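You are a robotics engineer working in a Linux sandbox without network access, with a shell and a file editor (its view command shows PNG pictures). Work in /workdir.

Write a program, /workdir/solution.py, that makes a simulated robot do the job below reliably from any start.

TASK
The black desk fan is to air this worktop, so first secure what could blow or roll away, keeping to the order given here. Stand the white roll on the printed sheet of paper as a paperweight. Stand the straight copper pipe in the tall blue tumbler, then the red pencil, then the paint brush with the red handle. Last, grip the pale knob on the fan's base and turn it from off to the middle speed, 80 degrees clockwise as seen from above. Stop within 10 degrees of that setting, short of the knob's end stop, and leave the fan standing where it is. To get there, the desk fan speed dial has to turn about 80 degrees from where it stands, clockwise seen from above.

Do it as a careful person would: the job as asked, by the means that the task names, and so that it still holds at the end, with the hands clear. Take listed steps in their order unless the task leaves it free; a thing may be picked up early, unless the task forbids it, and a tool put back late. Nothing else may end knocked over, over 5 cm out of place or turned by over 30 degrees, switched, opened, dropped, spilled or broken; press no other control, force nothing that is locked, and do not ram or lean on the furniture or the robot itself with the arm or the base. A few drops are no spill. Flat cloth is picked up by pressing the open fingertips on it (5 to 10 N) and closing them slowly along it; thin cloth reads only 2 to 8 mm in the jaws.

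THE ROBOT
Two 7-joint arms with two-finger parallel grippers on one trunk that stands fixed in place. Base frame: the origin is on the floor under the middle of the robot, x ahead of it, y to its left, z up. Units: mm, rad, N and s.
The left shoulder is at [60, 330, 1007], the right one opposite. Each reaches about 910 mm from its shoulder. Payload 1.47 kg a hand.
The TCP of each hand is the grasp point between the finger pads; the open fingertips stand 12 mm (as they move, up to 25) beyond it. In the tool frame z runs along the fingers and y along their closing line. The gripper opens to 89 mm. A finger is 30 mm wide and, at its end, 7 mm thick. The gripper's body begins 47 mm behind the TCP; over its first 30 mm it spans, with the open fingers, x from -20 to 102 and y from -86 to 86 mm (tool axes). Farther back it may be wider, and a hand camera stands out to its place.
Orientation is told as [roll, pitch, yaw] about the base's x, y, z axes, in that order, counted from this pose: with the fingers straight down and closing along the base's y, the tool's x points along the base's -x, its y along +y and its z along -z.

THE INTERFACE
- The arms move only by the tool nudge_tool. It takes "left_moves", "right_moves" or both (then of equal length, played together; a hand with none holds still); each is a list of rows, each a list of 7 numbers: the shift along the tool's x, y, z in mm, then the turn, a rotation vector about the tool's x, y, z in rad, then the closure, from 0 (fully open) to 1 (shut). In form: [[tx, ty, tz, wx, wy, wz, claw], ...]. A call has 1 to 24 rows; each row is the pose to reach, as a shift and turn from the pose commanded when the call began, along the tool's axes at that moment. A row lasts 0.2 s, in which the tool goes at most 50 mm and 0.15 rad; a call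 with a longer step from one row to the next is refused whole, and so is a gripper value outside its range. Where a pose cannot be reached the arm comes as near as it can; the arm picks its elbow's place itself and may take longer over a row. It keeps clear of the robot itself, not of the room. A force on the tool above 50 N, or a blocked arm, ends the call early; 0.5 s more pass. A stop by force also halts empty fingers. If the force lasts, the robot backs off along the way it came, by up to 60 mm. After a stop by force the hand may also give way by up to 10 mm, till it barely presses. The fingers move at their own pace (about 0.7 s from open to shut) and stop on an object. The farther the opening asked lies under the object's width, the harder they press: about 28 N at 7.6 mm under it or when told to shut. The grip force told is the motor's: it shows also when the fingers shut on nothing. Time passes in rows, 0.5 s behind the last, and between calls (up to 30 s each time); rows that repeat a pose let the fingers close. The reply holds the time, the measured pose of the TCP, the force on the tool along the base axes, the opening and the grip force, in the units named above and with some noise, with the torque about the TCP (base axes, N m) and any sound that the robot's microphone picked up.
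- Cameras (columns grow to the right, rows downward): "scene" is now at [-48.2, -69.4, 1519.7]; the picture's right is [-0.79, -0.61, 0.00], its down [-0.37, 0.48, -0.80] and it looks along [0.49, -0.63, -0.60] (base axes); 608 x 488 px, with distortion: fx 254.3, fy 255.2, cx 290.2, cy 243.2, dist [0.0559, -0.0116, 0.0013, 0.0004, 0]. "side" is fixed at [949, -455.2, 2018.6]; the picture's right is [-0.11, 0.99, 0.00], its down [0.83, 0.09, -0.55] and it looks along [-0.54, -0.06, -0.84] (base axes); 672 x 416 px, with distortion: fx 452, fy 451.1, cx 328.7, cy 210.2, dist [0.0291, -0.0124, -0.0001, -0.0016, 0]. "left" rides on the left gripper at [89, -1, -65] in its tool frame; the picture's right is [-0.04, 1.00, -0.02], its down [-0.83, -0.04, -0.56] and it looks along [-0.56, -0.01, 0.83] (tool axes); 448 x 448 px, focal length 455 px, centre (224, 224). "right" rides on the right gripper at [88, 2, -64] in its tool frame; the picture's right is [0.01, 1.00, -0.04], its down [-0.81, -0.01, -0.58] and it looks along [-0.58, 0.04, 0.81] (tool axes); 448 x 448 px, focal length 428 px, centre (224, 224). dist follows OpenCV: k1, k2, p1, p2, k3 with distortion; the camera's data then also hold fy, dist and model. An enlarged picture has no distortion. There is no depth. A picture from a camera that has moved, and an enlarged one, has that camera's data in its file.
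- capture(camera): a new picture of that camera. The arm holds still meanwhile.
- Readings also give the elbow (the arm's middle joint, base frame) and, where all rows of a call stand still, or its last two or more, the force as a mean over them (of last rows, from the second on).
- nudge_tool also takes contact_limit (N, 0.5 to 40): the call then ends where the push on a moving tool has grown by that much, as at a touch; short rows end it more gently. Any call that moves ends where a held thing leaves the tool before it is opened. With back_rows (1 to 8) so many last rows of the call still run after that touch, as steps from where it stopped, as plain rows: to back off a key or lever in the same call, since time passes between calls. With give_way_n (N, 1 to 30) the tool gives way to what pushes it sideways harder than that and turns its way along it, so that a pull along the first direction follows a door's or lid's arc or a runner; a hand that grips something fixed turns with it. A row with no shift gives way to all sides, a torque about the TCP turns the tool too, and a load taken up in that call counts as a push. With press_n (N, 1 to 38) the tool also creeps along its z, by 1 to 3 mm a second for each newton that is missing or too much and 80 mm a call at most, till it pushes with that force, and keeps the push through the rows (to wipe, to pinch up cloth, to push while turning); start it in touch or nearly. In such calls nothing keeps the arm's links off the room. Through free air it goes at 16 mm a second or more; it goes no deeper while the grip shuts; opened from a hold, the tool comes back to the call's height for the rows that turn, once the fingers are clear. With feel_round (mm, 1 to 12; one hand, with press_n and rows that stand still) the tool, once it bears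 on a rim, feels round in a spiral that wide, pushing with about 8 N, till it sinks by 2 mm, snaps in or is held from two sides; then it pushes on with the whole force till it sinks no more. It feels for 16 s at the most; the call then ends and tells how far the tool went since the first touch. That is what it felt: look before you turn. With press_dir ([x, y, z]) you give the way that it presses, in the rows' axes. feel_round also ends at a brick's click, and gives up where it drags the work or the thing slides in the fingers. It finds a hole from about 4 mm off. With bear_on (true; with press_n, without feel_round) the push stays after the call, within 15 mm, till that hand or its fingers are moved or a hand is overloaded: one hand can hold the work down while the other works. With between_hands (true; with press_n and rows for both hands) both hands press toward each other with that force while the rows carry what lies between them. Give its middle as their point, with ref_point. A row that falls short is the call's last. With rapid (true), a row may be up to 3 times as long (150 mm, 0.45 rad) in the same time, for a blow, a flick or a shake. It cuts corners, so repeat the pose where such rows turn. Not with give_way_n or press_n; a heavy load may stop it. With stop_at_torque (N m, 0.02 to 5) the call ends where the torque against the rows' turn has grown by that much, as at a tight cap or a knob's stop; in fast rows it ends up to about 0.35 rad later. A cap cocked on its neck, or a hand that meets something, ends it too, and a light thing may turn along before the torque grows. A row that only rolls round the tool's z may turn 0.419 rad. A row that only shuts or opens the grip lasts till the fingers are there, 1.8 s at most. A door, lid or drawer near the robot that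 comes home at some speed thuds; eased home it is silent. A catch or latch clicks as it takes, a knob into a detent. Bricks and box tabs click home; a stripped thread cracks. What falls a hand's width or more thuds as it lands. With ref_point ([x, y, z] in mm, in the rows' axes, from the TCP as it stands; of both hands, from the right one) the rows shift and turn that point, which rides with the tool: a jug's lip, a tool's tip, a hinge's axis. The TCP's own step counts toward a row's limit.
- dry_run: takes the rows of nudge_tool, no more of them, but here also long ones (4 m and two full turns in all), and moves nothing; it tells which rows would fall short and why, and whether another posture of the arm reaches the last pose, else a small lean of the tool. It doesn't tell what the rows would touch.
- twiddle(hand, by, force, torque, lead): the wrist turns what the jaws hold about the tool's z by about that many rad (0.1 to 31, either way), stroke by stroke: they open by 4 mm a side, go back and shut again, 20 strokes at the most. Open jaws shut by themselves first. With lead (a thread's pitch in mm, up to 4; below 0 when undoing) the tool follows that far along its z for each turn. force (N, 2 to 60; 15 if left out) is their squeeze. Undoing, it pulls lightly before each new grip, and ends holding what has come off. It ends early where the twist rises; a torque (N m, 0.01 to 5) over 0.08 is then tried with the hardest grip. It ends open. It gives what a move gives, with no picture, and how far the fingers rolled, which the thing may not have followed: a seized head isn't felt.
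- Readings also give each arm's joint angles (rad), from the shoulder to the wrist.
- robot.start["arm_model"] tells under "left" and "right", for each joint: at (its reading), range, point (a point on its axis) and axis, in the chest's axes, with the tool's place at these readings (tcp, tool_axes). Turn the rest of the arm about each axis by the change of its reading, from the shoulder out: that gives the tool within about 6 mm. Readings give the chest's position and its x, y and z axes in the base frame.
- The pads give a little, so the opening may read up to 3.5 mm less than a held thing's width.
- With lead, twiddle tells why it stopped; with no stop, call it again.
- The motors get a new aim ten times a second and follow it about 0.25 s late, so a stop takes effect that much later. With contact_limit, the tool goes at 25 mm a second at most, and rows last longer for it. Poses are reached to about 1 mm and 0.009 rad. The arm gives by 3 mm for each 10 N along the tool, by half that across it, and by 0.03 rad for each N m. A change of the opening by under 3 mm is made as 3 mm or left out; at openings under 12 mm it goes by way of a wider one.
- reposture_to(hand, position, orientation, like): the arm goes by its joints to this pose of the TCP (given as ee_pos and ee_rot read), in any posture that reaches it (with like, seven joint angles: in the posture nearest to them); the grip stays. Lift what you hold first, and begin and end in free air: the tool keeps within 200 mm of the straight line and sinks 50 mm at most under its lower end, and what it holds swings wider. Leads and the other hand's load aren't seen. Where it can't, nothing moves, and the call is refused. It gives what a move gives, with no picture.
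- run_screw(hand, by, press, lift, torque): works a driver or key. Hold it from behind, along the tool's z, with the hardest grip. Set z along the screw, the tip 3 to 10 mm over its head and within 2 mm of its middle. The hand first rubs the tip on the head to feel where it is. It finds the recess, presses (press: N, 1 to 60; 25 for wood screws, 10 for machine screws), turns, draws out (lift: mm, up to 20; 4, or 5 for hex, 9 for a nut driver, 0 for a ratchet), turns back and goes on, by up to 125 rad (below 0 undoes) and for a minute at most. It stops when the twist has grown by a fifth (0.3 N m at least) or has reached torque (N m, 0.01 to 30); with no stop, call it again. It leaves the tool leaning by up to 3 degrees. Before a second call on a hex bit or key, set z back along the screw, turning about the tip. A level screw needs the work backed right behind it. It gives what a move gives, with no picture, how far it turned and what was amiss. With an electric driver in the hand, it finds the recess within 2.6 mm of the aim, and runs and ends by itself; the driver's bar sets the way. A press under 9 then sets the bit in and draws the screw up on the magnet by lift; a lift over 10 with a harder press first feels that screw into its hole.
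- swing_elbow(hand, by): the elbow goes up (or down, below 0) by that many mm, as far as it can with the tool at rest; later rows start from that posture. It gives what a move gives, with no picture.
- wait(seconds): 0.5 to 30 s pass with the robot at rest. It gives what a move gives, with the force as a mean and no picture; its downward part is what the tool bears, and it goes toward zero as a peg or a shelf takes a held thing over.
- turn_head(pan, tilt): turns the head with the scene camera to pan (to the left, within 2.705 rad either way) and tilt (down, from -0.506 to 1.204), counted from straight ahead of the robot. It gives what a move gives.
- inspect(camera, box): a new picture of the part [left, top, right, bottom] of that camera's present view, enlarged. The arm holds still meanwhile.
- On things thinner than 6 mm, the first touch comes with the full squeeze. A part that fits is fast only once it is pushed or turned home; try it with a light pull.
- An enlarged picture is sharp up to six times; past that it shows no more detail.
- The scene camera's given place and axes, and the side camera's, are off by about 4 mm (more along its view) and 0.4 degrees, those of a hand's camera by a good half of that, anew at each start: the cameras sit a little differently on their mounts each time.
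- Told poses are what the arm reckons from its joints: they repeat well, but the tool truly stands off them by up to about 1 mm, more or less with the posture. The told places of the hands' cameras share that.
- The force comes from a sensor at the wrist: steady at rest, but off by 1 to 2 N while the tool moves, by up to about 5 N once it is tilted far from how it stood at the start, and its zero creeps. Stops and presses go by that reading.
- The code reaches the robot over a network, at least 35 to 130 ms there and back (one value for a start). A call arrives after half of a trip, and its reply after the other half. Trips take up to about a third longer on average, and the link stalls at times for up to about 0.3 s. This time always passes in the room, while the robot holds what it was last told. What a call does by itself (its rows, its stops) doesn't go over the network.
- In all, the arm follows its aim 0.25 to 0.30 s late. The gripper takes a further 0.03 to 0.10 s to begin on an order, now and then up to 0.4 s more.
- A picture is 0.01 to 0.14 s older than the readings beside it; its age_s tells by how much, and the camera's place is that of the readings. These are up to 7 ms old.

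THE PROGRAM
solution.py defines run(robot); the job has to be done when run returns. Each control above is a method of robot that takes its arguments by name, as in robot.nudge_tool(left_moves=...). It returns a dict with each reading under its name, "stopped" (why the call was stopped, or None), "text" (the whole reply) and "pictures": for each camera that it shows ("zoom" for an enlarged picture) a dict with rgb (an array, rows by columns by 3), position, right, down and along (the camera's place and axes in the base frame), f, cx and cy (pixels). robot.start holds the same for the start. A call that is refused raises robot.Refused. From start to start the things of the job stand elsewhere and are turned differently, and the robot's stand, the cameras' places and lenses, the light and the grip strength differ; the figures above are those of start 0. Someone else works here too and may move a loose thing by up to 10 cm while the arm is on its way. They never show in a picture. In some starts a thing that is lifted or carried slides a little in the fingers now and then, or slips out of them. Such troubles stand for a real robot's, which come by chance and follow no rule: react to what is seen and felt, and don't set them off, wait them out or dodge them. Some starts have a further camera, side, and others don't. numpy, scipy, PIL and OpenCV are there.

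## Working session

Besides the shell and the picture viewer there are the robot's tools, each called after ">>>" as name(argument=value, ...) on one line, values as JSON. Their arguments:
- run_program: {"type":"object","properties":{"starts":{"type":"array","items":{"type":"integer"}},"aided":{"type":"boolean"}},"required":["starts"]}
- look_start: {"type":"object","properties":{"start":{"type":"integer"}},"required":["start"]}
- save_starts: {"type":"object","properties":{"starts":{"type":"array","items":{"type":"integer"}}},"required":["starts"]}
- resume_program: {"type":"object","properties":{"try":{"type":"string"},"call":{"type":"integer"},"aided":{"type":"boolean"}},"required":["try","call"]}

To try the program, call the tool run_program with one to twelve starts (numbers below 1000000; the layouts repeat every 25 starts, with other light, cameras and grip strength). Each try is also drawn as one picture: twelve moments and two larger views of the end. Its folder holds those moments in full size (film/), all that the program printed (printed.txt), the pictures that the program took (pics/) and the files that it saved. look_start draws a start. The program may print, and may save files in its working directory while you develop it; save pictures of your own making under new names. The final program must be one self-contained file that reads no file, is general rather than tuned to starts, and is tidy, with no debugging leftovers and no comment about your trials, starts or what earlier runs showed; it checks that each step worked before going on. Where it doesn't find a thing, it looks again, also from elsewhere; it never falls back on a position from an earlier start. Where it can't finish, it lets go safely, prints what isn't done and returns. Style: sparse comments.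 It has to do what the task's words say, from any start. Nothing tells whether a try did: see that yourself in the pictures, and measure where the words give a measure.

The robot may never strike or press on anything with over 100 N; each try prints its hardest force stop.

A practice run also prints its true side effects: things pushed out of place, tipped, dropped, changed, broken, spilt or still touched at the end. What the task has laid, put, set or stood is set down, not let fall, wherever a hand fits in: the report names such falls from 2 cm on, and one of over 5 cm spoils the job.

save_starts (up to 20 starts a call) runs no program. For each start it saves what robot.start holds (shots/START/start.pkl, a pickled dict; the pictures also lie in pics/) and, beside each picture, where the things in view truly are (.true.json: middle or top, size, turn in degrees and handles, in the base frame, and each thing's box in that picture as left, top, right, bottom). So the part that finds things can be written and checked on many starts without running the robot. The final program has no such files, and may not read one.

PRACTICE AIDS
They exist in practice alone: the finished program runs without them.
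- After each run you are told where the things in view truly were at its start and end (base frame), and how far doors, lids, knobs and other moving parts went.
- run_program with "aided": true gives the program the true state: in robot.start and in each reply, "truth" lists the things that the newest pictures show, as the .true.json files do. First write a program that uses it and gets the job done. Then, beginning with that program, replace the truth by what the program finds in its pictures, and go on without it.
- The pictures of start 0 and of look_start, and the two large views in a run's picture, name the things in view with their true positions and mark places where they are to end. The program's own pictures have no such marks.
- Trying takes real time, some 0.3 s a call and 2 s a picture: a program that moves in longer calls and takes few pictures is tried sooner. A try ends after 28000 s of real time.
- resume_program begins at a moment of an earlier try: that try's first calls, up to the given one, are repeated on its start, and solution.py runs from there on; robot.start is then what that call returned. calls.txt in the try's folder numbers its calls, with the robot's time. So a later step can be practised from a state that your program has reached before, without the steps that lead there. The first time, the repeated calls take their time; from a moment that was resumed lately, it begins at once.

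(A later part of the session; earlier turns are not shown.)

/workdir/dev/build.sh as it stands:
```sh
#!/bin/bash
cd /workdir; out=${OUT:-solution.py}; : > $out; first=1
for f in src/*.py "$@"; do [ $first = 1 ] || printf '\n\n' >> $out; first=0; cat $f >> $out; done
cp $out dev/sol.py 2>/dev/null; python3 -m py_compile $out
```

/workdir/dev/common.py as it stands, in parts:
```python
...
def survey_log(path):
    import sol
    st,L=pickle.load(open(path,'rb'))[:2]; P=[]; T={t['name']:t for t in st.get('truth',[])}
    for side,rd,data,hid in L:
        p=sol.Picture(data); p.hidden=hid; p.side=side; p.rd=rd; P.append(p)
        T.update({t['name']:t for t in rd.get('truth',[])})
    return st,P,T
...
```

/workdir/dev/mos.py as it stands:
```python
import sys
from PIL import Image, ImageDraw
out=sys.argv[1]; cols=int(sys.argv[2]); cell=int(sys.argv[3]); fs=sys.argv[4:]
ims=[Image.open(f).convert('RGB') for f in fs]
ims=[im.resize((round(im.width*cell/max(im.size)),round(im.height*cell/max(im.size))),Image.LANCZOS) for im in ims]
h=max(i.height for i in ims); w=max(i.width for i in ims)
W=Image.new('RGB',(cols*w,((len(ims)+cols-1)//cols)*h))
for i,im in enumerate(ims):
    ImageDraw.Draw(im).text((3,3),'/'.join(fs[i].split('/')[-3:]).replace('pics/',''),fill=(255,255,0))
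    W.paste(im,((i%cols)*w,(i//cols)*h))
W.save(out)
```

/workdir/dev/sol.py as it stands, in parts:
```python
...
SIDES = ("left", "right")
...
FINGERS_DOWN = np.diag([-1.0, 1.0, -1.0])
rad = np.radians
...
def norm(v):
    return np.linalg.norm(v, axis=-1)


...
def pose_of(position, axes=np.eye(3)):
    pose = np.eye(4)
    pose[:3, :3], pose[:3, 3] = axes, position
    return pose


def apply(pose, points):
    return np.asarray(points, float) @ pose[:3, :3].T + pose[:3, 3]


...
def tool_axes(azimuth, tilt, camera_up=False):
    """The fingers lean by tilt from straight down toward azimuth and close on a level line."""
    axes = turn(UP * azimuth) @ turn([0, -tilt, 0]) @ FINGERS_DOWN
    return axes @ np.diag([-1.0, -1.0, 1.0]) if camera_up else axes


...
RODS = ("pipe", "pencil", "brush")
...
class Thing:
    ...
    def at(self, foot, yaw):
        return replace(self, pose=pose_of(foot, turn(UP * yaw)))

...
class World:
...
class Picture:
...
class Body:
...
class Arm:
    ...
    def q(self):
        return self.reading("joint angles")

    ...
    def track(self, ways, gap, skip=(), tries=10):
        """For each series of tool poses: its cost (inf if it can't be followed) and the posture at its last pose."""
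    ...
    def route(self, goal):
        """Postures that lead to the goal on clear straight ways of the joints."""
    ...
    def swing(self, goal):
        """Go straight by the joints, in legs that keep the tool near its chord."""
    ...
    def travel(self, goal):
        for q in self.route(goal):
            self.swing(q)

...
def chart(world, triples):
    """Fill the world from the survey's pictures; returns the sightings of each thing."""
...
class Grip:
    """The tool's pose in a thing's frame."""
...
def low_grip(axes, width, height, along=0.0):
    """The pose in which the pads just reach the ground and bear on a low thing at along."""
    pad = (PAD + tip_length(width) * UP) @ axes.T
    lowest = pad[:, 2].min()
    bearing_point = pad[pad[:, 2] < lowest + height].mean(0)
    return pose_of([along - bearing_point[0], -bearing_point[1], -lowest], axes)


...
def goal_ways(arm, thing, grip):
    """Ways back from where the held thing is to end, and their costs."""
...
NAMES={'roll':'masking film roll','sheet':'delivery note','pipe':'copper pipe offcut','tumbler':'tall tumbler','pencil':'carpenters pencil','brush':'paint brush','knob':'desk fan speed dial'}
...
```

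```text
   {'centre': [489.0, 4.0, 1195.0], 'yaw': -178.0, 'tilt': 90, 'foot_top_z': [1130.0, 1259.0]} {'centre': [489.0, 6.0, 1014.0], 'yaw': 34.0, 'tilt': 0, 'foot_top_z': [921.0, 1106.0]} {'centre': [807.0, 38.0, 921.0]}
   down [ 484.5   30.3 1162.9] F [-0.4  0.   0.8] gap 13.3 27.9 t 153.1 t: 153.1
   {'centre': [489.0, 4.0, 1113.0], 'yaw': 177.0, 'tilt': 90, 'foot_top_z': [1048.0, 1178.0]}
   heard None
  after {'centre': [480.0, 8.0, 984.0], 'yaw': 69.0, 'tilt': 68, 'foot_top_z': [923.0, 1046.0]} {'centre': [489.0, 6.0, 1014.0], 'yaw': 34.0, 'tilt': 0, 'foot_top_z': [921.0, 1106.0]}
brush left tilt 15.000000000000018 0.25881904510252074 up 2.841469173846719 False {'centre': [813.0, 277.0, 930.0], 'yaw': -168.0, 'tilt': 0, 'foot_top_z': [921.0, 938.0]}
  glance {'centre': [813.0, 277.0, 930.0], 'yaw': -168.0, 'tilt': 0, 'foot_top_z': [921.0, 938.0]}
   above [768.7 267.4 952.3] F [-0.4  0.  -0.2] gap 78.5 0.0 t 178.3 
   touch [768.4 266.5 940.7] F [-0.4  0.2  0.7] gap 78.5 0.2 t 182.1 t: 182.1
   err 0.426598121951657
   raised [768.7 267.7 947.9] F [-0.1  0.  -0.1] gap 78.5 0.0 t 182.9 
   closed [768.9 267.7 948.4] F [-0.2 -0.2  0. ] gap 52.5 27.8 t 184.6 
   {'centre': [813.0, 277.0, 930.0], 'yaw': -168.0, 'tilt': 1, 'foot_top_z': [921.0, 939.0]}
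   lifted [ 745.4  263.2 1057.9] F [-0.4  0.  -0.4] gap 52.5 27.3 t 187.3 
   {'centre': [789.0, 273.0, 1040.0], 'yaw': -167.0, 'tilt': 0, 'foot_top_z': [1031.0, 1048.0]}
   reposture_to was refused: it found no way there; nothing moved
   carried [ 745.4  263.2 1057.9] F [-0.4  0.  -0.4] gap 52.5 27.3 t 187.3 
   {'centre': [789.0, 273.0, 1039.0], 'yaw': -167.0, 'tilt': 0, 'foot_top_z': [1031.0, 1048.0]} {'centre': [489.0, 6.0, 1014.0], 'yaw': 34.0, 'tilt': 0, 'foot_top_z': [921.0, 1106.0]} {'centre': [807.0, 38.0, 921.0]}
TROUBLE nudge_tool was refused: row 1 steps farther than a row can; nothing moved

start 112: the program ran to its end; ended at 229 s after 151 calls; force stops 0; side effects: none; picture: runs/010_start112/film.png
truly, at the start (base frame, mm): masking film roll middle [673.0, 822.0, 900.0], turned -172.0 degrees; delivery note middle [742.0, 478.0, 855.0], its own corners [[665.0, 571.0, 855.0], [628.0, 436.0, 855.0], [819.0, 384.0, 855.0], [855.0, 519.0, 855.0]], 100% lying open; copper pipe offcut middle [522.0, 657.0, 861.0], turned 44.0 degrees; tall tumbler middle [536.0, 536.0, 939.0], turned -132.0 degrees; carpenters pencil middle [445.0, 558.0, 858.0], turned -84.0 degrees; paint brush middle [772.0, 711.0, 862.0], turned -6.0 degrees; desk fan speed dial middle [552.0, 138.0, 899.0], turned to 0.0 degrees (shut 0.0, open 120.0); desk fan vanes middle [569.0, 159.0, 1104.0], turned to 0.0 degrees (shut 0.0, open 180.0); desk fan middle [593.0, 190.0, 1042.0], turned -39.0 degrees
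truly, at the end (base frame, mm): masking film roll middle [741.0, 477.0, 900.0], turned -177.0 degrees; delivery note middle [742.0, 478.0, 855.0], its own corners [[665.0, 571.0, 855.0], [628.0, 437.0, 855.0], [819.0, 384.0, 855.0], [855.0, 519.0, 855.0]], 100% lying open; copper pipe offcut middle [540.0, 551.0, 913.0], turned 86.0 degrees; tall tumbler middle [538.0, 544.0, 939.0], turned -127.0 degrees; carpenters pencil middle [525.0, 543.0, 913.0], turned -96.0 degrees; paint brush middle [539.0, 544.0, 960.0], turned 114.0 degrees; desk fan speed dial middle [552.0, 138.0, 899.0], turned to 0.0 degrees (shut 0.0, open 120.0); drink shaker lid middle [534.0, 934.0, 1030.0], turned -173.0 degrees; desk fan vanes middle [569.0, 159.0, 1104.0], turned to 0.0 degrees (shut 0.0, open 180.0); drink shaker middle [534.0, 934.0, 928.0], turned -173.0 degrees; desk fan middle [593.0, 190.0, 1042.0], turned -39.0 degrees
truly, parts that move: desk fan speed dial turns from 0 (shut) to 120 (open) degrees: 0 at the start, 0 to 0 on the way, 0 at the end; desk fan vanes turns from 0 (shut) to 180 (open) degrees: 0 at the start, 0 to 0 on the way, 0 at the end; shallow glass cupboard door turns from 0 (shut) to 100 (open) degrees: 19 at the start, 19 to 19 on the way, 19 at the end
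.1 t: 174.1
   err 0.8838110073837475
   raised [741.3 714.  885.9] F [-0.7 -0.3  0.2] gap 74.0 0.1 t 175.7 
   closed [741.4 714.2 888.3] F [-1.1 -1.1  2.7] gap 20.4 28.3 t 177.5 
   {'centre': [774.0, 711.0, 862.0], 'yaw': -5.0, 'tilt': 0, 'foot_top_z': [854.0, 870.0]}
   lifted [696.9 718.8 983.6] F [-0.8 -0.9 -0.1] gap 0.0 21.9 t 180.2 t: 180.2
   {'centre': [701.0, 718.0, 862.0], 'yaw': -16.0, 'tilt': 0, 'foot_top_z': [854.0, 870.0]}
   carried [458.2 760.6 985.7] F [ 0.  -0.8  0.2] gap 0.0 22.0 t 183.0 
   {'centre': [701.0, 718.0, 862.0], 'yaw': -16.0, 'tilt': 0, 'foot_top_z': [854.0, 870.0]} {'centre': [536.0, 536.0, 939.0], 'yaw': -132.0, 'tilt': 0, 'foot_top_z': [854.0, 1024.0]} {'centre': [742.0, 478.0, 855.0]}
  after {'centre': [701.0, 718.0, 862.0], 'yaw': -16.0, 'tilt': 0, 'foot_top_z': [854.0, 870.0]} {'centre': [536.0, 536.0, 939.0], 'yaw': -132.0, 'tilt': 0, 'foot_top_z': [854.0, 1024.0]}
brush left tilt 29.999999999999993 -0.49999999999999994 up 3.0158716606060403 False {'centre': [701.0, 718.0, 862.0], 'yaw': -16.0, 'tilt': 0, 'foot_top_z': [854.0, 870.0]}
  glance {'centre': [701.0, 718.0, 862.0], 'yaw': -16.0, 'tilt': 0, 'foot_top_z': [854.0, 870.0]}
   above [733.5 707.8 886.7] F [-0.6 -1.   0.4] gap 74.0 0.0 t 199.7 
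   touch [733.7 708.9 877.4] F [-1.  -1.5  0.7] gap 74.0 0.0 t 202.8 t: 202.8
   err 0.8838110073838346
   raised [734.8 708.3 882.4] F [-0.6 -0.8 -0.6] gap 74.0 0.1 t 203.6 
   closed [734.6 708.3 883.5] F [-0.6 -0.6 -0.2] gap 48.0 27.5 t 205.2 
   {'centre': [701.0, 718.0, 862.0], 'yaw': -16.0, 'tilt': 0, 'foot_top_z': [854.0, 870.0]}
   lifted [691.  721.4 983.5] F [-0.5 -0.8 -0.8] gap 48.0 27.7 t 207.9 
   {'centre': [657.0, 730.0, 962.0], 'yaw': -16.0, 'tilt': 0, 'foot_top_z': [954.0, 970.0]}
   reposture_to was refused: it found no way there; nothing moved
   carried [ 578.2  525.1 1250. ] F [ 0.1 -4.2 -2.9] gap 48.0 27.9 t 210.7 
   {'centre': [573.0, 521.0, 1209.0], 'yaw': -48.0, 'tilt': 61, 'foot_top_z': [1113.0, 1306.0]} {'centre': [536.0, 536.0, 939.0], 'yaw': -132.0, 'tilt': 0, 'foot_top_z': [854.0, 1024.0]} {'centre': [742.0, 478.0, 855.0]}
   down [ 525.8  553.3 1047.1] F [-0.4 -6.4 -4. ] gap 48.0 28.0 t 220.4 
   {'centre': [536.0, 535.0, 1012.0], 'yaw': -54.0, 'tilt': 90, 'foot_top_z': [908.0, 1115.0]}
   heard None
  after {'centre': [539.0, 544.0, 960.0], 'yaw': 114.0, 'tilt': 103, 'foot_top_z': [857.0, 1063.0]} {'centre': [538.0, 544.0, 939.0], 'yaw': -127.0, 'tilt': 0, 'foot_top_z': [854.0, 1024.0]}

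start 114: the program ran to its end; ended at 191 s after 133 calls; force stops 0; side effects: brush is still touched; picture: runs/010_start114/film.png
truly, at the start (base frame, mm): masking film roll middle [810.0, 182.0, 977.0], turned 90.0 degrees; delivery note middle [827.0, -141.0, 927.0], its own corners [[757.0, -27.0, 927.0], [697.0, -168.0, 927.0], [896.0, -254.0, 928.0], [957.0, -114.0, 927.0]], 100% lying open; copper pipe offcut middle [644.0, 107.0, 935.0], turned 66.0 degrees; tall tumbler middle [615.0, -250.0, 1020.0], turned -158.0 degrees; carpenters pencil middle [490.0, 124.0, 931.0], turned -66.0 degrees; paint brush middle [820.0, 87.0, 936.0], turned 177.0 degrees; desk fan speed dial middle [545.0, -444.0, 976.0], turned to 0.0 degrees (shut 0.0, open 120.0); desk fan vanes middle [575.0, -443.0, 1201.0], turned to 0.0 degrees (shut 0.0, open 180.0)
truly, at the end (base frame, mm): masking film roll middle [790.0, -124.0, 977.0], turned 30.0 degrees; delivery note middle [827.0, -141.0, 927.0], its own corners [[758.0, -27.0, 927.0], [697.0, -168.0, 927.0], [896.0, -254.0, 928.0], [957.0, -114.0, 927.0]], 100% lying open; copper pipe offcut middle [633.0, -245.0, 994.0], turned -143.0 degrees; tall tumbler middle [615.0, -250.0, 1020.0], turned -158.0 degrees; carpenters pencil middle [598.0, -253.0, 1102.0], turned -161.0 degrees; paint brush middle [782.0, 64.0, 1046.0], turned -175.0 degrees; desk fan speed dial middle [545.0, -444.0, 976.0], turned to 0.0 degrees (shut 0.0, open 120.0); drink shaker lid middle [759.0, 320.0, 1120.0], turned 174.0 degrees; drink shaker middle [759.0, 320.0, 1009.0], turned 174.0 degrees; grey cable offcut middle [1049.0, -57.0, 930.0]; thin flex offcut middle [1065.0, -16.0, 930.0]; tinted safety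 glasses middle [920.0, 382.0, 944.0], turned -147.0 degrees; loose door hinge middle [980.0, -227.0, 936.0], turned 107.0 degrees; copper elbow middle [1122.0, 159.0, 936.0], turned -172.0 degrees; loose door hinge middle [1105.0, -121.0, 936.0], turned -103.0 degrees
truly, parts that move: desk fan speed dial turns from 0 (shut) to 120 (open) degrees: 0 at the start, 0 to 0 on the way, 0 at the end; desk fan vanes turns from 0 (shut) to 180 (open) degrees: 0 at the start, 0 to 0 on the way, 0 at the end
.1 0.1 t 139.2 
   touch [510.8  79.2 954.8] F [-1.   0.2  0.5] gap 39.1 0.1 t 141.5 t: 141.5
   err 0.7560915612264109
   raised [509.5  78.  956.3] F [-0.9  0.4 -0.6] gap 39.1 0.0 t 142.3 
   closed [509.5  77.9 956.3] F [-0.9  0.2 -0.1] gap 13.6 27.8 t 143.9 
   {'centre': [490.0, 124.0, 931.0], 'yaw': -67.0, 'tilt': 0, 'foot_top_z': [927.0, 934.0]}
   lifted [ 520.    57.7 1067.5] F [-0.7  0.4 -0.5] gap 13.6 27.7 t 146.5 
   {'centre': [500.0, 103.0, 1040.0], 'yaw': -66.0, 'tilt': 2, 'foot_top_z': [1034.0, 1046.0]}
   carried [ 602.2 -229.7 1253.7] F [ 2.2 -1.8  1.5] gap 13.6 28.1 t 150.0 
   {'centre': [616.0, -253.0, 1202.0], 'yaw': 125.0, 'tilt': 92, 'foot_top_z': [1137.0, 1268.0]} {'centre': [615.0, -250.0, 1020.0], 'yaw': -158.0, 'tilt': 0, 'foot_top_z': [927.0, 1113.0]} {'centre': [827.0, -141.0, 927.0]}
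   down [ 603.1 -229.  1171.5] F [ 2.5 -1.3  1.7] gap 13.3 27.9 t 154.5 t: 154.5
   {'centre': [617.0, -252.0, 1120.0], 'yaw': 128.0, 'tilt': 92, 'foot_top_z': [1055.0, 1186.0]}
   heard None
  after {'centre': [598.0, -253.0, 1102.0], 'yaw': -161.0, 'tilt': 136, 'foot_top_z': [1054.0, 1150.0]} {'centre': [615.0, -250.0, 1020.0], 'yaw': -158.0, 'tilt': 0, 'foot_top_z': [927.0, 1113.0]}
brush left tilt 15.000000000000018 0.25881904510252074 up 3.3244374250601334 False {'centre': [820.0, 87.0, 936.0], 'yaw': 177.0, 'tilt': 0, 'foot_top_z': [927.0, 944.0]}
  glance {'centre': [820.0, 87.0, 936.0], 'yaw': 177.0, 'tilt': 0, 'foot_top_z': [927.0, 944.0]}
   above [749.8  90.4 957.9] F [ 0.1 -0.5  0.8] gap 78.9 0.0 t 179.2 
   touch [748.9  91.1 946.3] F [ 0.4 -0.5  1.4] gap 78.9 0.2 t 182.7 t: 182.7
   err 0.1544254551904931
   raised [749.7  91.2 953.1] F [0.1 0.1 0.2] gap 78.9 0.1 t 183.7 
   closed [749.9  91.1 953.7] F [0.1 0.1 0.3] gap 52.7 28.4 t 185.3 
   {'centre': [820.0, 88.0, 936.0], 'yaw': 176.0, 'tilt': 0, 'foot_top_z': [927.0, 944.0]}
   lifted [ 725.7   91.4 1063.5] F [ 0.3  0.3 -0.9] gap 52.7 27.4 t 187.8 
   {'centre': [796.0, 88.0, 1045.0], 'yaw': 176.0, 'tilt': 0, 'foot_top_z': [1037.0, 1054.0]}
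   reposture_to was refused: it found no way there; nothing moved
   carried [ 725.7   91.4 1063.5] F [ 0.3  0.3 -0.9] gap 52.7 27.4 t 187.8 
   {'centre': [796.0, 88.0, 1046.0], 'yaw': 176.0, 'tilt': 0, 'foot_top_z': [1037.0, 1054.0]} {'centre': [615.0, -250.0, 1020.0], 'yaw': -158.0, 'tilt': 0, 'foot_top_z': [927.0, 1113.0]} {'centre': [827.0, -141.0, 927.0]}
TROUBLE nudge_tool was refused: row 1 steps farther than a row can; nothing moved

start 116: the program ran to its end; ended at 209 s after 134 calls; force stops 0; side effects: brush was dropped, not set down; picture: runs/010_start116/film.png
truly, at the start (base frame, mm): masking film roll middle [401.0, 848.0, 1003.0], turned -130.0 degrees; delivery note middle [631.0, 554.0, 954.0], its own corners [[498.0, 573.0, 954.0], [568.0, 434.0, 954.0], [765.0, 534.0, 955.0], [695.0, 673.0, 954.0]], 100% lying open; copper pipe offcut middle [364.0, 461.0, 962.0], turned -5.0 degrees; tall tumbler middle [528.0, 309.0, 1049.0], turned -66.0 degrees; carpenters pencil middle [285.0, 379.0, 958.0], turned 165.0 degrees; paint brush middle [463.0, 766.0, 963.0], turned 56.0 degrees; desk fan speed dial middle [642.0, 178.0, 1004.0], turned to 0.0 degrees (shut 0.0, open 120.0)
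truly, at the end (base frame, mm): masking film roll middle [630.0, 556.0, 1004.0], turned 151.0 degrees; delivery note middle [632.0, 553.0, 954.0], its own corners [[498.0, 573.0, 954.0], [568.0, 434.0, 954.0], [765.0, 533.0, 955.0], [695.0, 672.0, 954.0]], 100% lying open; copper pipe offcut middle [542.0, 310.0, 1021.0], turned 12.0 degrees; tall tumbler middle [528.0, 308.0, 1049.0], turned -66.0 degrees; carpenters pencil middle [519.0, 315.0, 1019.0], turned 65.0 degrees; paint brush middle [567.0, 487.0, 962.0], turned -95.0 degrees; desk fan speed dial middle [642.0, 178.0, 1004.0], turned to 0.0 degrees (shut 0.0, open 120.0); desk fan vanes middle [672.0, 180.0, 1233.0], turned to 0.0 degrees (shut 0.0, open 180.0); desk fan middle [716.0, 182.0, 1164.0], turned -87.0 degrees
truly, parts that move: desk fan speed dial turns from 0 (shut) to 120 (open) degrees: 0 at the start, 0 to 0 on the way, 0 at the end; desk fan vanes turns from 0 (shut) to 180 (open) degrees: 0 at the start, 0 to 0 on the way, 0 at the end; shallow glass cupboard door turns from 0 (shut) to 100 (open) degrees: 0 at the start, 0 to 0 on the way, 0 at the end
 379.0, 958.0], 'yaw': 166.0, 'tilt': 0, 'foot_top_z': [954.0, 962.0]}
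   lifted [ 355.7  360.3 1094. ] F [-0.2 -0.1 -0.1] gap 13.6 27.8 t 154.2 
   {'centre': [306.0, 374.0, 1070.0], 'yaw': 166.0, 'tilt': 1, 'foot_top_z': [1065.0, 1074.0]}
   carried [ 515.7  329.7 1285.7] F [0.  0.1 0.1] gap 13.6 28.0 t 157.9 
   {'centre': [528.0, 309.0, 1233.0], 'yaw': 158.0, 'tilt': 89, 'foot_top_z': [1167.0, 1299.0]} {'centre': [528.0, 309.0, 1049.0], 'yaw': -66.0, 'tilt': 0, 'foot_top_z': [954.0, 1143.0]} {'centre': [632.0, 553.0, 954.0]}
   down [ 516.1  330.5 1202.8] F [0.2 0.2 0.3] gap 13.6 27.8 t 162.5 t: 162.5
   {'centre': [529.0, 310.0, 1151.0], 'yaw': 144.0, 'tilt': 90, 'foot_top_z': [1084.0, 1217.0]}
   heard None
  after {'centre': [523.0, 313.0, 1019.0], 'yaw': 73.0, 'tilt': 95, 'foot_top_z': [956.0, 1081.0]} {'centre': [528.0, 309.0, 1049.0], 'yaw': -66.0, 'tilt': 0, 'foot_top_z': [954.0, 1143.0]}
brush left tilt 15.000000000000018 -0.25881904510252074 up 3.036135057281083 False {'centre': [463.0, 766.0, 963.0], 'yaw': 56.0, 'tilt': 0, 'foot_top_z': [954.0, 972.0]}
  glance {'centre': [463.0, 766.0, 963.0], 'yaw': 56.0, 'tilt': 0, 'foot_top_z': [954.0, 972.0]}
   above [486.7 800.1 983.2] F [0.  0.2 0.1] gap 79.7 0.0 t 185.2 
   touch [486.2 800.  972. ] F [-0.3 -0.3  0.9] gap 79.7 0.2 t 188.7 t: 188.7
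   err -0.8862598531734998
   raised [485.8 801.1 979. ] F [-0.4  0.  -0.3] gap 79.7 0.0 t 189.6 
   closed [486.4 800.6 979.2] F [-0.1 -0.1  0.3] gap 53.6 27.8 t 191.2 
   {'centre': [463.0, 766.0, 963.0], 'yaw': 56.0, 'tilt': 0, 'foot_top_z': [954.0, 972.0]}
   lifted [ 472.1  780.7 1090.7] F [ 0.   0.1 -0.8] gap 53.6 28.4 t 193.9 
   {'centre': [448.0, 746.0, 1074.0], 'yaw': 56.0, 'tilt': 0, 'foot_top_z': [1065.0, 1083.0]}
   reposture_to was refused: it found no way there; nothing moved
   carried [ 561.2  348.8 1343.5] F [ 0.1  0.2 -1.2] gap 53.6 27.8 t 197.7 
   {'centre': [549.0, 342.0, 1300.0], 'yaw': -26.0, 'tilt': 72, 'foot_top_z': [1185.0, 1415.0]} {'centre': [528.0, 309.0, 1049.0], 'yaw': -66.0, 'tilt': 0, 'foot_top_z': [954.0, 1143.0]} {'centre': [632.0, 553.0, 954.0]}
   down [ 549.1  340.3 1285.5] F [ 0.   0.5 -0.5] gap 53.6 27.5 t 201.4 t: 201.4
   {'centre': [542.0, 332.0, 1242.0], 'yaw': -33.0, 'tilt': 76, 'foot_top_z': [1124.0, 1359.0]}
   heard thud
  after {'centre': [567.0, 487.0, 962.0], 'yaw': -95.0, 'tilt': 179, 'foot_top_z': [952.0, 973.0]} {'centre': [528.0, 308.0, 1049.0], 'yaw': -66.0, 'tilt': 0, 'foot_top_z': [954.0, 1143.0]}

start 120: the program ran to its end; ended at 192 s after 130 calls; force stops 0; side effects: the hand isn't clear of brush; picture: runs/010_start120/film.png
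truly, at the start (base frame, mm): masking film roll middle [548.0, 810.0, 1015.0], turned -127.0 degrees; delivery note middle [756.0, 493.0, 962.0], its own corners [[622.0, 523.0, 962.0], [683.0, 377.0, 962.0], [889.0, 463.0, 962.0], [829.0, 609.0, 962.0]], 100% lying open; copper pipe offcut middle [243.0, 563.0, 970.0], turned 111.0 degrees; tall tumbler middle [578.0, 237.0, 1058.0], turned -103.0 degrees; carpenters pencil middle [401.0, 364.0, 966.0], turned -173.0 degrees; paint brush middle [505.0, 666.0, 971.0], turned 130.0 degrees; desk fan speed dial middle [757.0, 64.0, 1012.0], turned to 0.0 degrees (shut 0.0, open 120.0); drink shaker lid middle [316.0, 798.0, 1161.0], turned -140.0 degrees; drink shaker middle [316.0, 798.0, 1046.0], turned -140.0 degrees
truly, at the end (base frame, mm): masking film roll middle [756.0, 492.0, 1015.0], turned 179.0 degrees; delivery note middle [755.0, 493.0, 962.0], its own corners [[622.0, 522.0, 962.0], [683.0, 377.0, 962.0], [889.0, 464.0, 962.0], [828.0, 610.0, 962.0]], 100% lying open; copper pipe offcut middle [578.0, 237.0, 1030.0], turned -10.0 degrees; tall tumbler middle [578.0, 237.0, 1058.0], turned -103.0 degrees; carpenters pencil middle [588.0, 247.0, 1031.0], turned -30.0 degrees; paint brush middle [578.0, 235.0, 1211.0], turned -80.0 degrees; desk fan speed dial middle [757.0, 64.0, 1012.0], turned to 0.0 degrees (shut 0.0, open 120.0); desk fan vanes middle [781.0, 83.0, 1245.0], turned to 0.0 degrees (shut 0.0, open 180.0); desk fan middle [816.0, 110.0, 1175.0], turned -52.0 degrees
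truly, parts that move: desk fan speed dial turns from 0 (shut) to 120 (open) degrees: 0 at the start, 0 to 0 on the way, 0 at the end; desk fan vanes turns from 0 (shut) to 180 (open) degrees: 0 at the start, 0 to 0 on the way, 0 at the end
ed [ 327.4  354.9 1101.3] F [-0.2  0.3 -0.2] gap 14.1 24.2 t 132.2 
   {'centre': [379.0, 362.0, 1076.0], 'yaw': -173.0, 'tilt': 1, 'foot_top_z': [1071.0, 1080.0]}
   carried [ 554.8  228.4 1298.1] F [-0.3  0.2 -0.2] gap 14.1 23.7 t 136.7 
   {'centre': [579.0, 237.0, 1246.0], 'yaw': -168.0, 'tilt': 91, 'foot_top_z': [1178.0, 1313.0]} {'centre': [578.0, 237.0, 1058.0], 'yaw': -103.0, 'tilt': 0, 'foot_top_z': [962.0, 1154.0]} {'centre': [755.0, 493.0, 962.0]}
   down [ 554.7  229.1 1213.7] F [-0.2 -0.1  1.1] gap 14.1 24.1 t 141.3 t: 141.3
   {'centre': [579.0, 238.0, 1161.0], 'yaw': -170.0, 'tilt': 91, 'foot_top_z': [1094.0, 1229.0]}
   heard None
  after {'centre': [580.0, 238.0, 1161.0], 'yaw': 46.0, 'tilt': 90, 'foot_top_z': [1094.0, 1229.0]} {'centre': [578.0, 237.0, 1058.0], 'yaw': -103.0, 'tilt': 0, 'foot_top_z': [962.0, 1154.0]}
brush left tilt 0.0 0.0 down 2.9009795180777216 False {'centre': [505.0, 666.0, 971.0], 'yaw': 130.0, 'tilt': 0, 'foot_top_z': [962.0, 980.0]}
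  glance {'centre': [505.0, 666.0, 971.0], 'yaw': 130.0, 'tilt': 0, 'foot_top_z': [962.0, 980.0]}
   above [476.3 700.7 988.2] F [0.  0.5 0.1] gap 80.6 0.0 t 164.8 
   touch [476.9 700.6 977.4] F [0.  0.5 0.8] gap 80.6 0.5 t 168.2 t: 168.2
   err 0.174896351694251
   raised [475.7 700.2 984.8] F [-0.1  0.4 -0.1] gap 80.6 0.0 t 169.2 
   closed [475.8 700.1 985. ] F [-0.2  0.4 -0.2] gap 54.4 23.8 t 170.9 
   {'centre': [505.0, 666.0, 971.0], 'yaw': 130.0, 'tilt': 1, 'foot_top_z': [961.0, 980.0]}
   lifted [ 475.6  700.2 1098.7] F [-0.1  0.5 -1. ] gap 54.4 24.1 t 173.5 
   {'centre': [505.0, 666.0, 1085.0], 'yaw': 130.0, 'tilt': 1, 'foot_top_z': [1075.0, 1094.0]}
solution.py:582: UserWarning: Gimbal lock detected. Setting third angle to zero since it is not possible to uniquely determine all angles.
  self.travel(goal)
   carried [ 575.3  249.1 1341. ] F [-0.3  0.2 -0.9] gap 54.4 24.2 t 180.4 
   {'centre': [578.0, 236.0, 1296.0], 'yaw': -43.0, 'tilt': 90, 'foot_top_z': [1178.0, 1414.0]} {'centre': [578.0, 237.0, 1058.0], 'yaw': -103.0, 'tilt': 0, 'foot_top_z': [962.0, 1154.0]} {'centre': [755.0, 493.0, 962.0]}
   down [ 575.9  249.5 1257. ] F [-0.6  0.2  0.5] gap 54.4 23.8 t 185.0 t: 185.0
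   {'centre': [579.0, 236.0, 1212.0], 'yaw': 46.0, 'tilt': 90, 'foot_top_z': [1094.0, 1329.0]}
   heard None
  after {'centre': [578.0, 235.0, 1211.0], 'yaw': -80.0, 'tilt': 90, 'foot_top_z': [1094.0, 1329.0]} {'centre': [578.0, 237.0, 1058.0], 'yaw': -103.0, 'tilt': 0, 'foot_top_z': [962.0, 1154.0]}
```

```bash
cd /workdir
cd dev; cat > moves.py <<'EOF'
from common import *
from sol import *
# prints jumps of things (table) and in-hand shifts between successive pictures
for d in sys.argv[1:]:
    st,P,_=survey_log(d+'/log.pkl'); last={t['name']:(t,'start',None) for t in st['truth']}; out=[]
    for p in P:
        A=pose_of(p.rd[p.side+'_ee_pos'],Rotation.from_euler('xyz',p.rd[p.side+'_ee_rot']).as_matrix()@FINGERS_DOWN)
        for t in p.rd['truth']:
            k=[a for a,b in NAMES.items() if b==t['name']]
            if not k: continue
            k=k[0]; tag=p.rd['tag']
            if t['name'] in last:
                o,otag,B=last[t['name']]; dd=np.array(t['centre'])-o['centre']
                held=tag.endswith(k) and tag.split()[0] in('lifted','carried','down')
                if held:
                    e=apply(np.linalg.inv(A),t['centre'])-apply(np.linalg.inv(B),o['centre'])
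                    if norm(e)>2.5: out.append(f"slide {tag} {e.round()}")
                elif norm(dd[:2])>4 and not tag.startswith(('after','inside')) and (k not in RODS or t['foot_top_z'][1]-t['foot_top_z'][0]<30): out.append(f"{k} moved {dd[:2]} yaw {t.get('yaw',0)-o.get('yaw',0)} [{otag}..{tag}] d={norm(A[:3,3]-o['centre']):.0f}")
            last[t['name']]=(t,tag,A)
    print(d[-3:],*out,sep=' | ')
EOF
python3 moves.py ../runs/010_*; grep -n -i refus ../runs/010_start103/calls.txt | head -3; sed -n 118,126p ../runs/010_start103/calls.txt
```

```text
101 | slide carried brush [ 2.  1. -1.] | tumbler moved [-1. -4.] yaw 4.0 [carried brush..down brush] d=120
102
103 | pipe moved [-398.  135.] yaw -212.0 [carried brush..down brush] d=141 | tumbler moved [-326.  146.] yaw 75.0 [carried brush..down brush] d=114 | pencil moved [-408.  146.] yaw -48.0 [carried brush..down brush] d=135
105
106 | slide lifted pencil [ 27.   6. 107.] | slide carried pencil [-356. -109. -287.] | slide lifted pencil [0. 1. 4.] | slide down pencil [ 4. -1. 10.] | slide down brush [ 1. -0. -2.]
108 | slide carried brush [0. 1. 4.] | slide down brush [ 4. -1.  2.]
110 | slide down roll [-8.  1. 35.] | sheet moved [ 24. -67.] yaw 0 [carried roll..down roll] d=111 | slide down pipe [-3. -0.  1.] | slide carried pencil [-2. -0.  3.] | slide carried brush [ 4. -0. -0.]
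111
112 | slide carried pipe [-3.  0.  3.] | slide lifted brush [-72.   0.  68.] | slide carried brush [ 164. -150.   98.] | tumbler moved [2. 8.] yaw 5.0 [carried brush..down brush] d=110
114
116
120
118 176.6 s nudge_tool
119 179.9 s nudge_tool
120 180.7 s nudge_tool
121 182.3 s nudge_tool
122 182.3 s capture
123 184.8 s nudge_tool
124 184.8 s capture
125 185.2 s capture
126 193.5 s nudge_tool
```

```bash
cd /workdir && f() { sed "s/'//g; s/\.0,/,/g; s/\.0\]/]/g; s/centre: //g; s/foot_top_z/z/g" runs/010_start$1/printed.txt | cut -c1-$2; }; f 110 110 | sed -n 3,12p; echo; f 106 110 | grep -A11 '^pencil' | head -14; echo; f 112 120 | grep -A2 '^brush' | head -2
```

```text
  glance {[507, 798, 992], yaw: -46, tilt: 0, z: [943, 1041]}
   closed [ 507.   796.7 1019.9] F [0.  0.5 0.4] gap 72.5 28.0 t 66.6 
   {[507, 797, 992], yaw: -46, tilt: 0, z: [943, 1041]}
   lifted [ 506.1  765.6 1129.4] F [ 0.3  0.5 -0.6] gap 72.5 27.5 t 69.1 
   {[506, 766, 1101], yaw: -46, tilt: 0, z: [1052, 1150]}
   carried [ 704.6  506.1 1108.5] F [ 0.2 -0.1 -0.7] gap 72.5 27.8 t 72.0 
   {[705, 506, 1081], yaw: -120, tilt: 0, z: [1031, 1130]} {[440, 396, 1038], yaw: 162, tilt: 0, z: [943, 1133
   down [ 713.8  514.  1054.5] F [-0.2 -0.4  1.6] gap 72.0 27.0 t 76.1 t: 76.1
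   {[721, 516, 992], yaw: -121, tilt: 0, z: [943, 1042]}
   heard None

pencil right tilt 15.000000000000018 0.25881904510252074 down 4.603107557851966 False {[428, -453, 926], yaw: 
  glance {[428, -453, 926], yaw: 7, tilt: 0, z: [922, 929]}
   above [ 378.7 -458.6  954.6] F [-0.1  0.1  0.2] gap 38.4 0.0 t 127.2 
   touch [ 379.3 -459.5  949.2] F [-0.1  0.3  0.4] gap 38.4 0.1 t 129.4 t: 129.4
   err 0.09115230264018259
   raised [ 378.1 -459.2  951.1] F [ 0.3 -0.1  0.1] gap 38.4 0.0 t 130.2 
   closed [ 378.  -459.2  951.1] F [ 0.2 -0.1  0.1] gap 13.6 27.5 t 131.9 
   {[428, -453, 926], yaw: 7, tilt: 0, z: [922, 929]}
   lifted [ 355.1 -461.7 1062.2] F [-0.1  0.4  0. ] gap 0.0 22.1 t 134.3 t: 134.3
   {[405, -449, 926], yaw: -11, tilt: 0, z: [922, 929]}
   carried [ 264.  -662.4 1246.6] F [0.6 0.  2. ] gap 0.0 22.8 t 138.2 
   {[405, -449, 926], yaw: -11, tilt: 0, z: [922, 929]} {[260, -686, 1015], yaw: 4, tilt: 0, z: [922, 1107]} {
--
pencil right tilt 15.000000000000018 0.25881904510252074 down 4.637770379335186 False {[405, -449, 926], yaw: 

brush left tilt 29.999999999999993 -0.49999999999999994 up 5.707274516120844 True {[772, 711, 862], yaw: -6, tilt: 0, z:
  glance {[772, 711, 862], yaw: -6, tilt: 0, z: [854, 870]}
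```

```bash
cd /workdir/dev && cat > t10.py <<'EOF'
from common import *
from sol import *
ims=[]
for d in sorted(glob.glob('../runs/010_*')):
    st,P,_=survey_log(d+'/log.pkl')
    for p in P:
        if p.rd['tag'] in('inside pipe','inside pencil'):
            a=cv2.GaussianBlur(p.rgb[154:294,154:294].astype(np.float32),(0,0),0.8)
            ims.append(cv2.resize(np.clip(a*5,0,255).astype(np.uint8),(200,200)))
ims=ims[:21]
cv2.imwrite('/workdir/pics/m.png',np.concatenate([np.concatenate(ims[k:k+7],1) for k in range(0,21,7)])[...,::-1])
EOF
python3 t10.py
```

```text
(no output)
```

View /workdir/pics/m.png

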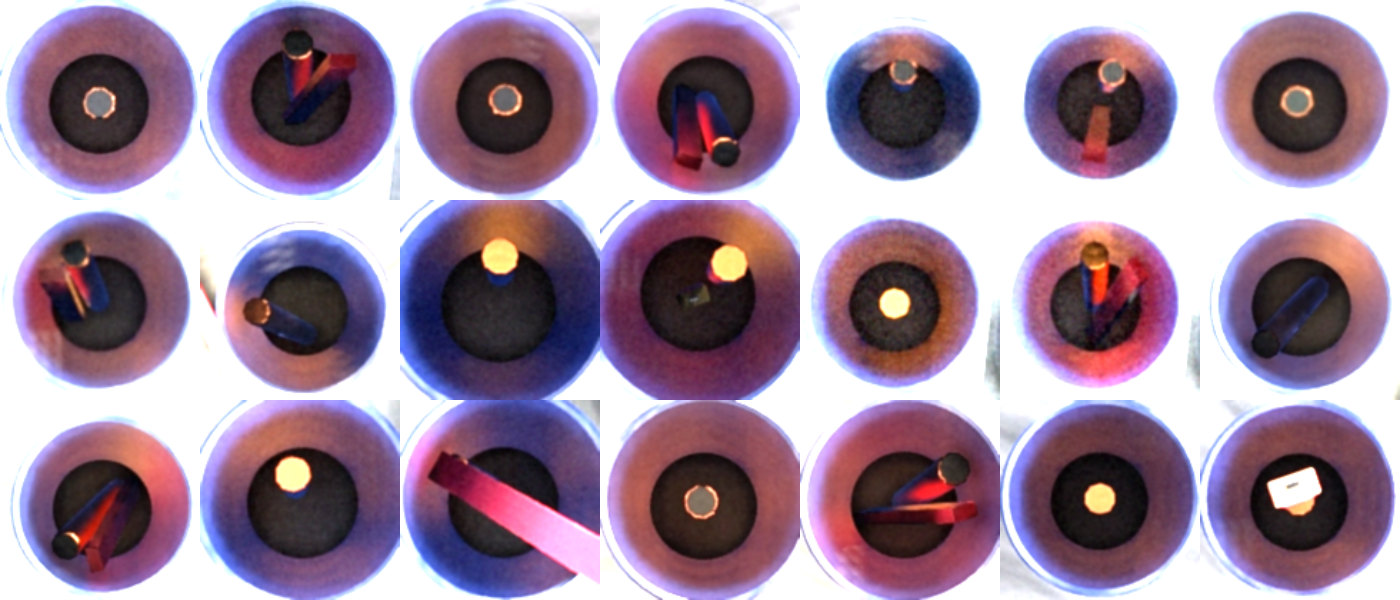

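```bash
cd /workdir && grep -n -E ' (6[5-9]|7[0-9])\.[0-9] s' runs/010_start110/calls.txt | tr '\n' ';'; cat > dev/x_r.py <<'EOF'
def run(robot):
    body=Body(robot,World()) if False else None
    def show(r):
        r=robot.capture(camera='left'); T={t['name']:t for t in r['truth']}
        print(r['t'],r['left_ee_pos'][2],T.get('delivery note',{}).get('centre'),T.get('masking film roll',{}).get('foot_top_z'))
    R=Rotation.from_euler('xyz',robot.start['left_ee_rot']).as_matrix()@FINGERS_DOWN
    show(0); robot.wait(seconds=3); show(0)
    for k in range(4):
        robot.nudge_tool(left_moves=[[*(R.T@[0,0,-12]),0,0,0,1]],contact_limit=5); show(0)
EOF
dev/build.sh dev/x_r.py
```

```text
44:44 65.0 s nudge_tool;45:45 66.6 s nudge_tool;46:46 66.7 s capture;47:47 69.1 s nudge_tool;48:48 69.2 s capture;49:49 72.0 s reposture_to;50:50 72.0 s capture;51:51 74.4 s nudge_tool;52:52 76.1 s nudge_tool;53:53 76.2 s capture;54:54 78.4 s nudge_tool;55:55 79.9 s nudge_tool;
```

>>> resume_program(try="runs/010_start110", call=49, aided=true)

```text
start 110: the program crashed; ended at 72 s after 1 calls; force stops 0; side effects: tape roll is still touched; picture: runs/011_start110/film.png
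truly, at the start (base frame, mm): masking film roll middle [507.0, 798.0, 992.0], turned -46.0 degrees; delivery note middle [713.0, 507.0, 944.0], its own corners [[582.0, 541.0, 943.0], [637.0, 395.0, 943.0], [844.0, 473.0, 944.0], [789.0, 619.0, 943.0]], 100% lying open; copper pipe offcut middle [285.0, 579.0, 951.0], turned 61.0 degrees; tall tumbler middle [440.0, 396.0, 1038.0], turned 162.0 degrees; carpenters pencil middle [284.0, 446.0, 947.0], turned 141.0 degrees; paint brush middle [546.0, 669.0, 952.0], turned -139.0 degrees; desk fan speed dial middle [701.0, 107.0, 993.0], turned to 0.0 degrees (shut 0.0, open 120.0)
truly, at the end (base frame, mm): masking film roll middle [705.0, 506.0, 1081.0], turned -120.0 degrees; delivery note middle [713.0, 507.0, 944.0], its own corners [[582.0, 541.0, 943.0], [637.0, 395.0, 943.0], [844.0, 473.0, 944.0], [789.0, 619.0, 943.0]], 100% lying open; copper pipe offcut middle [285.0, 579.0, 951.0], turned 61.0 degrees; tall tumbler middle [440.0, 396.0, 1038.0], turned 162.0 degrees; carpenters pencil middle [284.0, 446.0, 947.0], turned 141.0 degrees; paint brush middle [546.0, 669.0, 952.0], turned -139.0 degrees; desk fan speed dial middle [701.0, 107.0, 993.0], turned to 0.0 degrees (shut 0.0, open 120.0); loose door hinge middle [887.0, 552.0, 953.0], turned 151.0 degrees; grey cable offcut middle [831.0, 715.0, 946.0]; loose door hinge middle [904.0, 718.0, 953.0], turned -59.0 degrees; loose door hinge middle [945.0, 351.0, 956.0], turned 144.0 degrees; thin flex offcut middle [790.0, 778.0, 946.0]; loose door hinge middle [976.0, 626.0, 953.0], turned 42.0 degrees; black flex offcut middle [1000.0, 422.0, 947.0]; loose door hinge middle [1039.0, 417.0, 955.0], turned -119.0 degrees; desk fan middle [767.0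, 141.0, 1154.0], turned -63.0 degrees
truly, parts that move: desk fan speed dial turns from 0 (shut) to 120 (open) degrees: 0 at the start, 0 to 0 on the way, 0 at the end; desk fan vanes turns from 0 (shut) to 180 (open) degrees: 0 at the start, 0 to 0 on the way, 0 at the end
Traceback (most recent call last):
  File "solution.py", line 990, in run
    show(0); robot.wait(seconds=3); show(0)
    ~~~~^^^
  File "solution.py", line 988, in show
    print(r['t'],r['left_ee_pos'][2],T.get('delivery note',{}).get('centre'),T.get('masking film roll',{}).get('foot_top_z'))
          ~^^^^^
KeyError: 't'
```

```bash
cd /workdir && sed -i "s/print(r\['t'\],r\['left_ee_pos'\]\[2\],/print(r['pictures']['left']['position'][2],/" dev/x_r.py && dev/build.sh dev/x_r.py
```

```text
(no output)
```

>>> resume_program(try="runs/010_start110", call=49, aided=true)

```text
start 110: the program ran to its end; ended at 81 s after 11 calls; force stops 0; side effects: tape roll is still touched; picture: runs/012_start110/film.png
truly, at the start (base frame, mm): masking film roll middle [507.0, 798.0, 992.0], turned -46.0 degrees; delivery note middle [713.0, 507.0, 944.0], its own corners [[582.0, 541.0, 943.0], [637.0, 395.0, 943.0], [844.0, 473.0, 944.0], [789.0, 619.0, 943.0]], 100% lying open; copper pipe offcut middle [285.0, 579.0, 951.0], turned 61.0 degrees; tall tumbler middle [440.0, 396.0, 1038.0], turned 162.0 degrees; carpenters pencil middle [284.0, 446.0, 947.0], turned 141.0 degrees; paint brush middle [546.0, 669.0, 952.0], turned -139.0 degrees; desk fan speed dial middle [701.0, 107.0, 993.0], turned to 0.0 degrees (shut 0.0, open 120.0)
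truly, at the end (base frame, mm): masking film roll middle [706.0, 505.0, 1031.0], turned -121.0 degrees; delivery note middle [713.0, 507.0, 944.0], its own corners [[582.0, 541.0, 943.0], [637.0, 395.0, 943.0], [844.0, 473.0, 944.0], [789.0, 619.0, 943.0]], 100% lying open; copper pipe offcut middle [285.0, 579.0, 951.0], turned 61.0 degrees; tall tumbler middle [440.0, 396.0, 1038.0], turned 162.0 degrees; carpenters pencil middle [284.0, 446.0, 947.0], turned 141.0 degrees; paint brush middle [546.0, 669.0, 952.0], turned -139.0 degrees; desk fan speed dial middle [701.0, 107.0, 993.0], turned to 0.0 degrees (shut 0.0, open 120.0); loose door hinge middle [887.0, 552.0, 953.0], turned 151.0 degrees; grey cable offcut middle [831.0, 715.0, 946.0]; loose door hinge middle [904.0, 718.0, 953.0], turned -59.0 degrees; loose door hinge middle [945.0, 351.0, 956.0], turned 144.0 degrees; thin flex offcut middle [790.0, 778.0, 946.0]; loose door hinge middle [976.0, 626.0, 953.0], turned 42.0 degrees; black flex offcut middle [1000.0, 422.0, 947.0]; loose door hinge middle [1039.0, 417.0, 955.0], turned -119.0 degrees; desk fan middle [767.0, 141.0, 1154.0], turned -63.0 degrees
truly, parts that move: desk fan speed dial turns from 0 (shut) to 120 (open) degrees: 0 at the start, 0 to 0 on the way, 0 at the end
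1201.4 [713.0, 507.0, 944.0] [1029.0, 1127.0]
1201.4 [713.0, 507.0, 944.0] [1028.0, 1127.0]
1189.5 [713.0, 507.0, 944.0] [1017.0, 1116.0]
1177.2 [713.0, 507.0, 944.0] [1004.0, 1103.0]
1165.8 [713.0, 507.0, 944.0] [993.0, 1092.0]
1154.0 [713.0, 507.0, 944.0] [981.0, 1080.0]
```

```bash
cd /workdir && cat > solution.py <<'EOF'
def run(robot):
    print({k:robot.start[k] for k in ('stopped','left_ee_pos','left_force','left_finger_gap')},robot.start['text'][-120:])
EOF
python3 - <<'EOF'
import sys; sys.path.insert(0,'/workdir/dev')
from common import *
st,P,_=survey_log('/workdir/runs/010_start110/log.pkl')
for p in P:
    if p.rd['tag']=='down roll': print(p.rd['stopped'],p.rd['left_ee_pos'])
EOF
python3 dev/mos.py pics/m.png 4 350 runs/010_start110/pics/0{5,6}*.png; ls runs/010_start110/pics/0{5,6}*.png
```

```text
None [713.8, 514.0, 1054.5]
runs/010_start110/pics/055_left.png
runs/010_start110/pics/058_left.png
runs/010_start110/pics/060_left.png
runs/010_start110/pics/064_left.png
runs/010_start110/pics/069_left.png
```

>>> resume_program(try="runs/010_start110", call=51)

```text
start 110: the program ran to its end; ended at 75 s after 0 calls; force stops 0; side effects: tape roll is still touched; picture: runs/013_start110/film.png
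truly, at the start (base frame, mm): masking film roll middle [507.0, 798.0, 992.0], turned -46.0 degrees; delivery note middle [713.0, 507.0, 944.0], its own corners [[582.0, 541.0, 943.0], [637.0, 395.0, 943.0], [844.0, 473.0, 944.0], [789.0, 619.0, 943.0]], 100% lying open; copper pipe offcut middle [285.0, 579.0, 951.0], turned 61.0 degrees; tall tumbler middle [440.0, 396.0, 1038.0], turned 162.0 degrees; carpenters pencil middle [284.0, 446.0, 947.0], turned 141.0 degrees; paint brush middle [546.0, 669.0, 952.0], turned -139.0 degrees; desk fan speed dial middle [701.0, 107.0, 993.0], turned to 0.0 degrees (shut 0.0, open 120.0)
truly, at the end (base frame, mm): masking film roll middle [714.0, 505.0, 1000.0], turned -120.0 degrees; delivery note middle [713.0, 506.0, 944.0], its own corners [[582.0, 540.0, 943.0], [637.0, 394.0, 943.0], [844.0, 473.0, 944.0], [789.0, 619.0, 944.0]], 100% lying open; copper pipe offcut middle [285.0, 579.0, 951.0], turned 61.0 degrees; tall tumbler middle [440.0, 396.0, 1038.0], turned 162.0 degrees; carpenters pencil middle [284.0, 446.0, 947.0], turned 141.0 degrees; paint brush middle [546.0, 669.0, 952.0], turned -139.0 degrees; desk fan speed dial middle [701.0, 107.0, 993.0], turned to 0.0 degrees (shut 0.0, open 120.0); loose door hinge middle [887.0, 552.0, 953.0], turned 151.0 degrees; grey cable offcut middle [831.0, 715.0, 946.0]; loose door hinge middle [945.0, 351.0, 956.0], turned 144.0 degrees; loose door hinge middle [904.0, 718.0, 953.0], turned -59.0 degrees; thin flex offcut middle [790.0, 778.0, 946.0]; loose door hinge middle [976.0, 626.0, 953.0], turned 42.0 degrees; black flex offcut middle [1000.0, 422.0, 947.0]; loose door hinge middle [1039.0, 417.0, 955.0], turned -119.0 degrees; desk fan middle [767.0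, 141.0, 1154.0], turned -63.0 degrees
truly, parts that move: desk fan speed dial turns from 0 (shut) to 120 (open) degrees: 0 at the start, 0 to 0 on the way, 0 at the end
{'stopped': None, 'left_ee_pos': [713.0, 505.5, 1027.9], 'left_force': [0.2, 0.1, -0.8], 'left_finger_gap': 72.5} tion: [-0.0, 0.1, 1006.9]
chest axes: [[1.0, 0.0, 0.0], [0.0, 1.0, 0.0], [0.0, 0.0, 1.0]]
head pan, tilt: [0.438, 0.827]
```

```bash
cd /workdir && cat > dev/x_r.py <<'EOF'
import pickle
np.set_printoptions(precision=2,suppress=True,linewidth=200)
def run(robot):
    st,L=pickle.load(open('/workdir/runs/010_start103/log.pkl','rb'))
    for k in st: robot.start.setdefault(k,st[k])
    robot.start.update(robot.wait(seconds=0.5)); robot.start['arm_model']=st['arm_model']
    robot.start['pictures']={s:robot.capture(camera=s)['pictures'][s] for s in SIDES}
    P=[]
    for side,rd,data,hid in L[:12]:
        P.append(Picture(data)); P[-1].hidden=hid
    w=World(); chart(w,[P[k:k+3] for k in range(0,12,3)]); w.level=860
    body=Body(robot,w); arm=body.arms[0]; arm.closure=1.0
    th=w.things.pop('brush'); del w.things['pipe'],w.things['pencil']; w.things['roll']=w.things['roll'].at(w.things['sheet'].foot,0.)
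    g=Grip(low_grip(tool_axes(0.,rad(15),True),49,16,-0.19*th.size[0]),49,0)
    arm.load=replace(th,pose=np.linalg.inv(g.pose))
    ways,extra=goal_ways(arm,th,g); c,q=arm.track(ways,75,['tumbler']); q0=arm.q
    print(arm.chain.low,arm.chain.high); print('from',q0)
    for i in np.argsort(c)[:3]:
        R=arm.route(q[i]); print('goal',c[i].round(2),*R)
        try:
            for r in R: arm.swing(r)
            print(' ok')
        except Trouble as e:
            print(' refused at',arm.q); a=arm.q; o=''
            for k in np.linspace(0,1,7)[1:]:
                try: arm.swing(a+(r-a)*k); o+='+'
                except Trouble as e: o+='-'
            print(' ',o,arm.q)
        try: arm.travel(q0)
        except Trouble as e: print('back',e)
EOF
dev/build.sh dev/x_r.py
```

```text
(no output)
```

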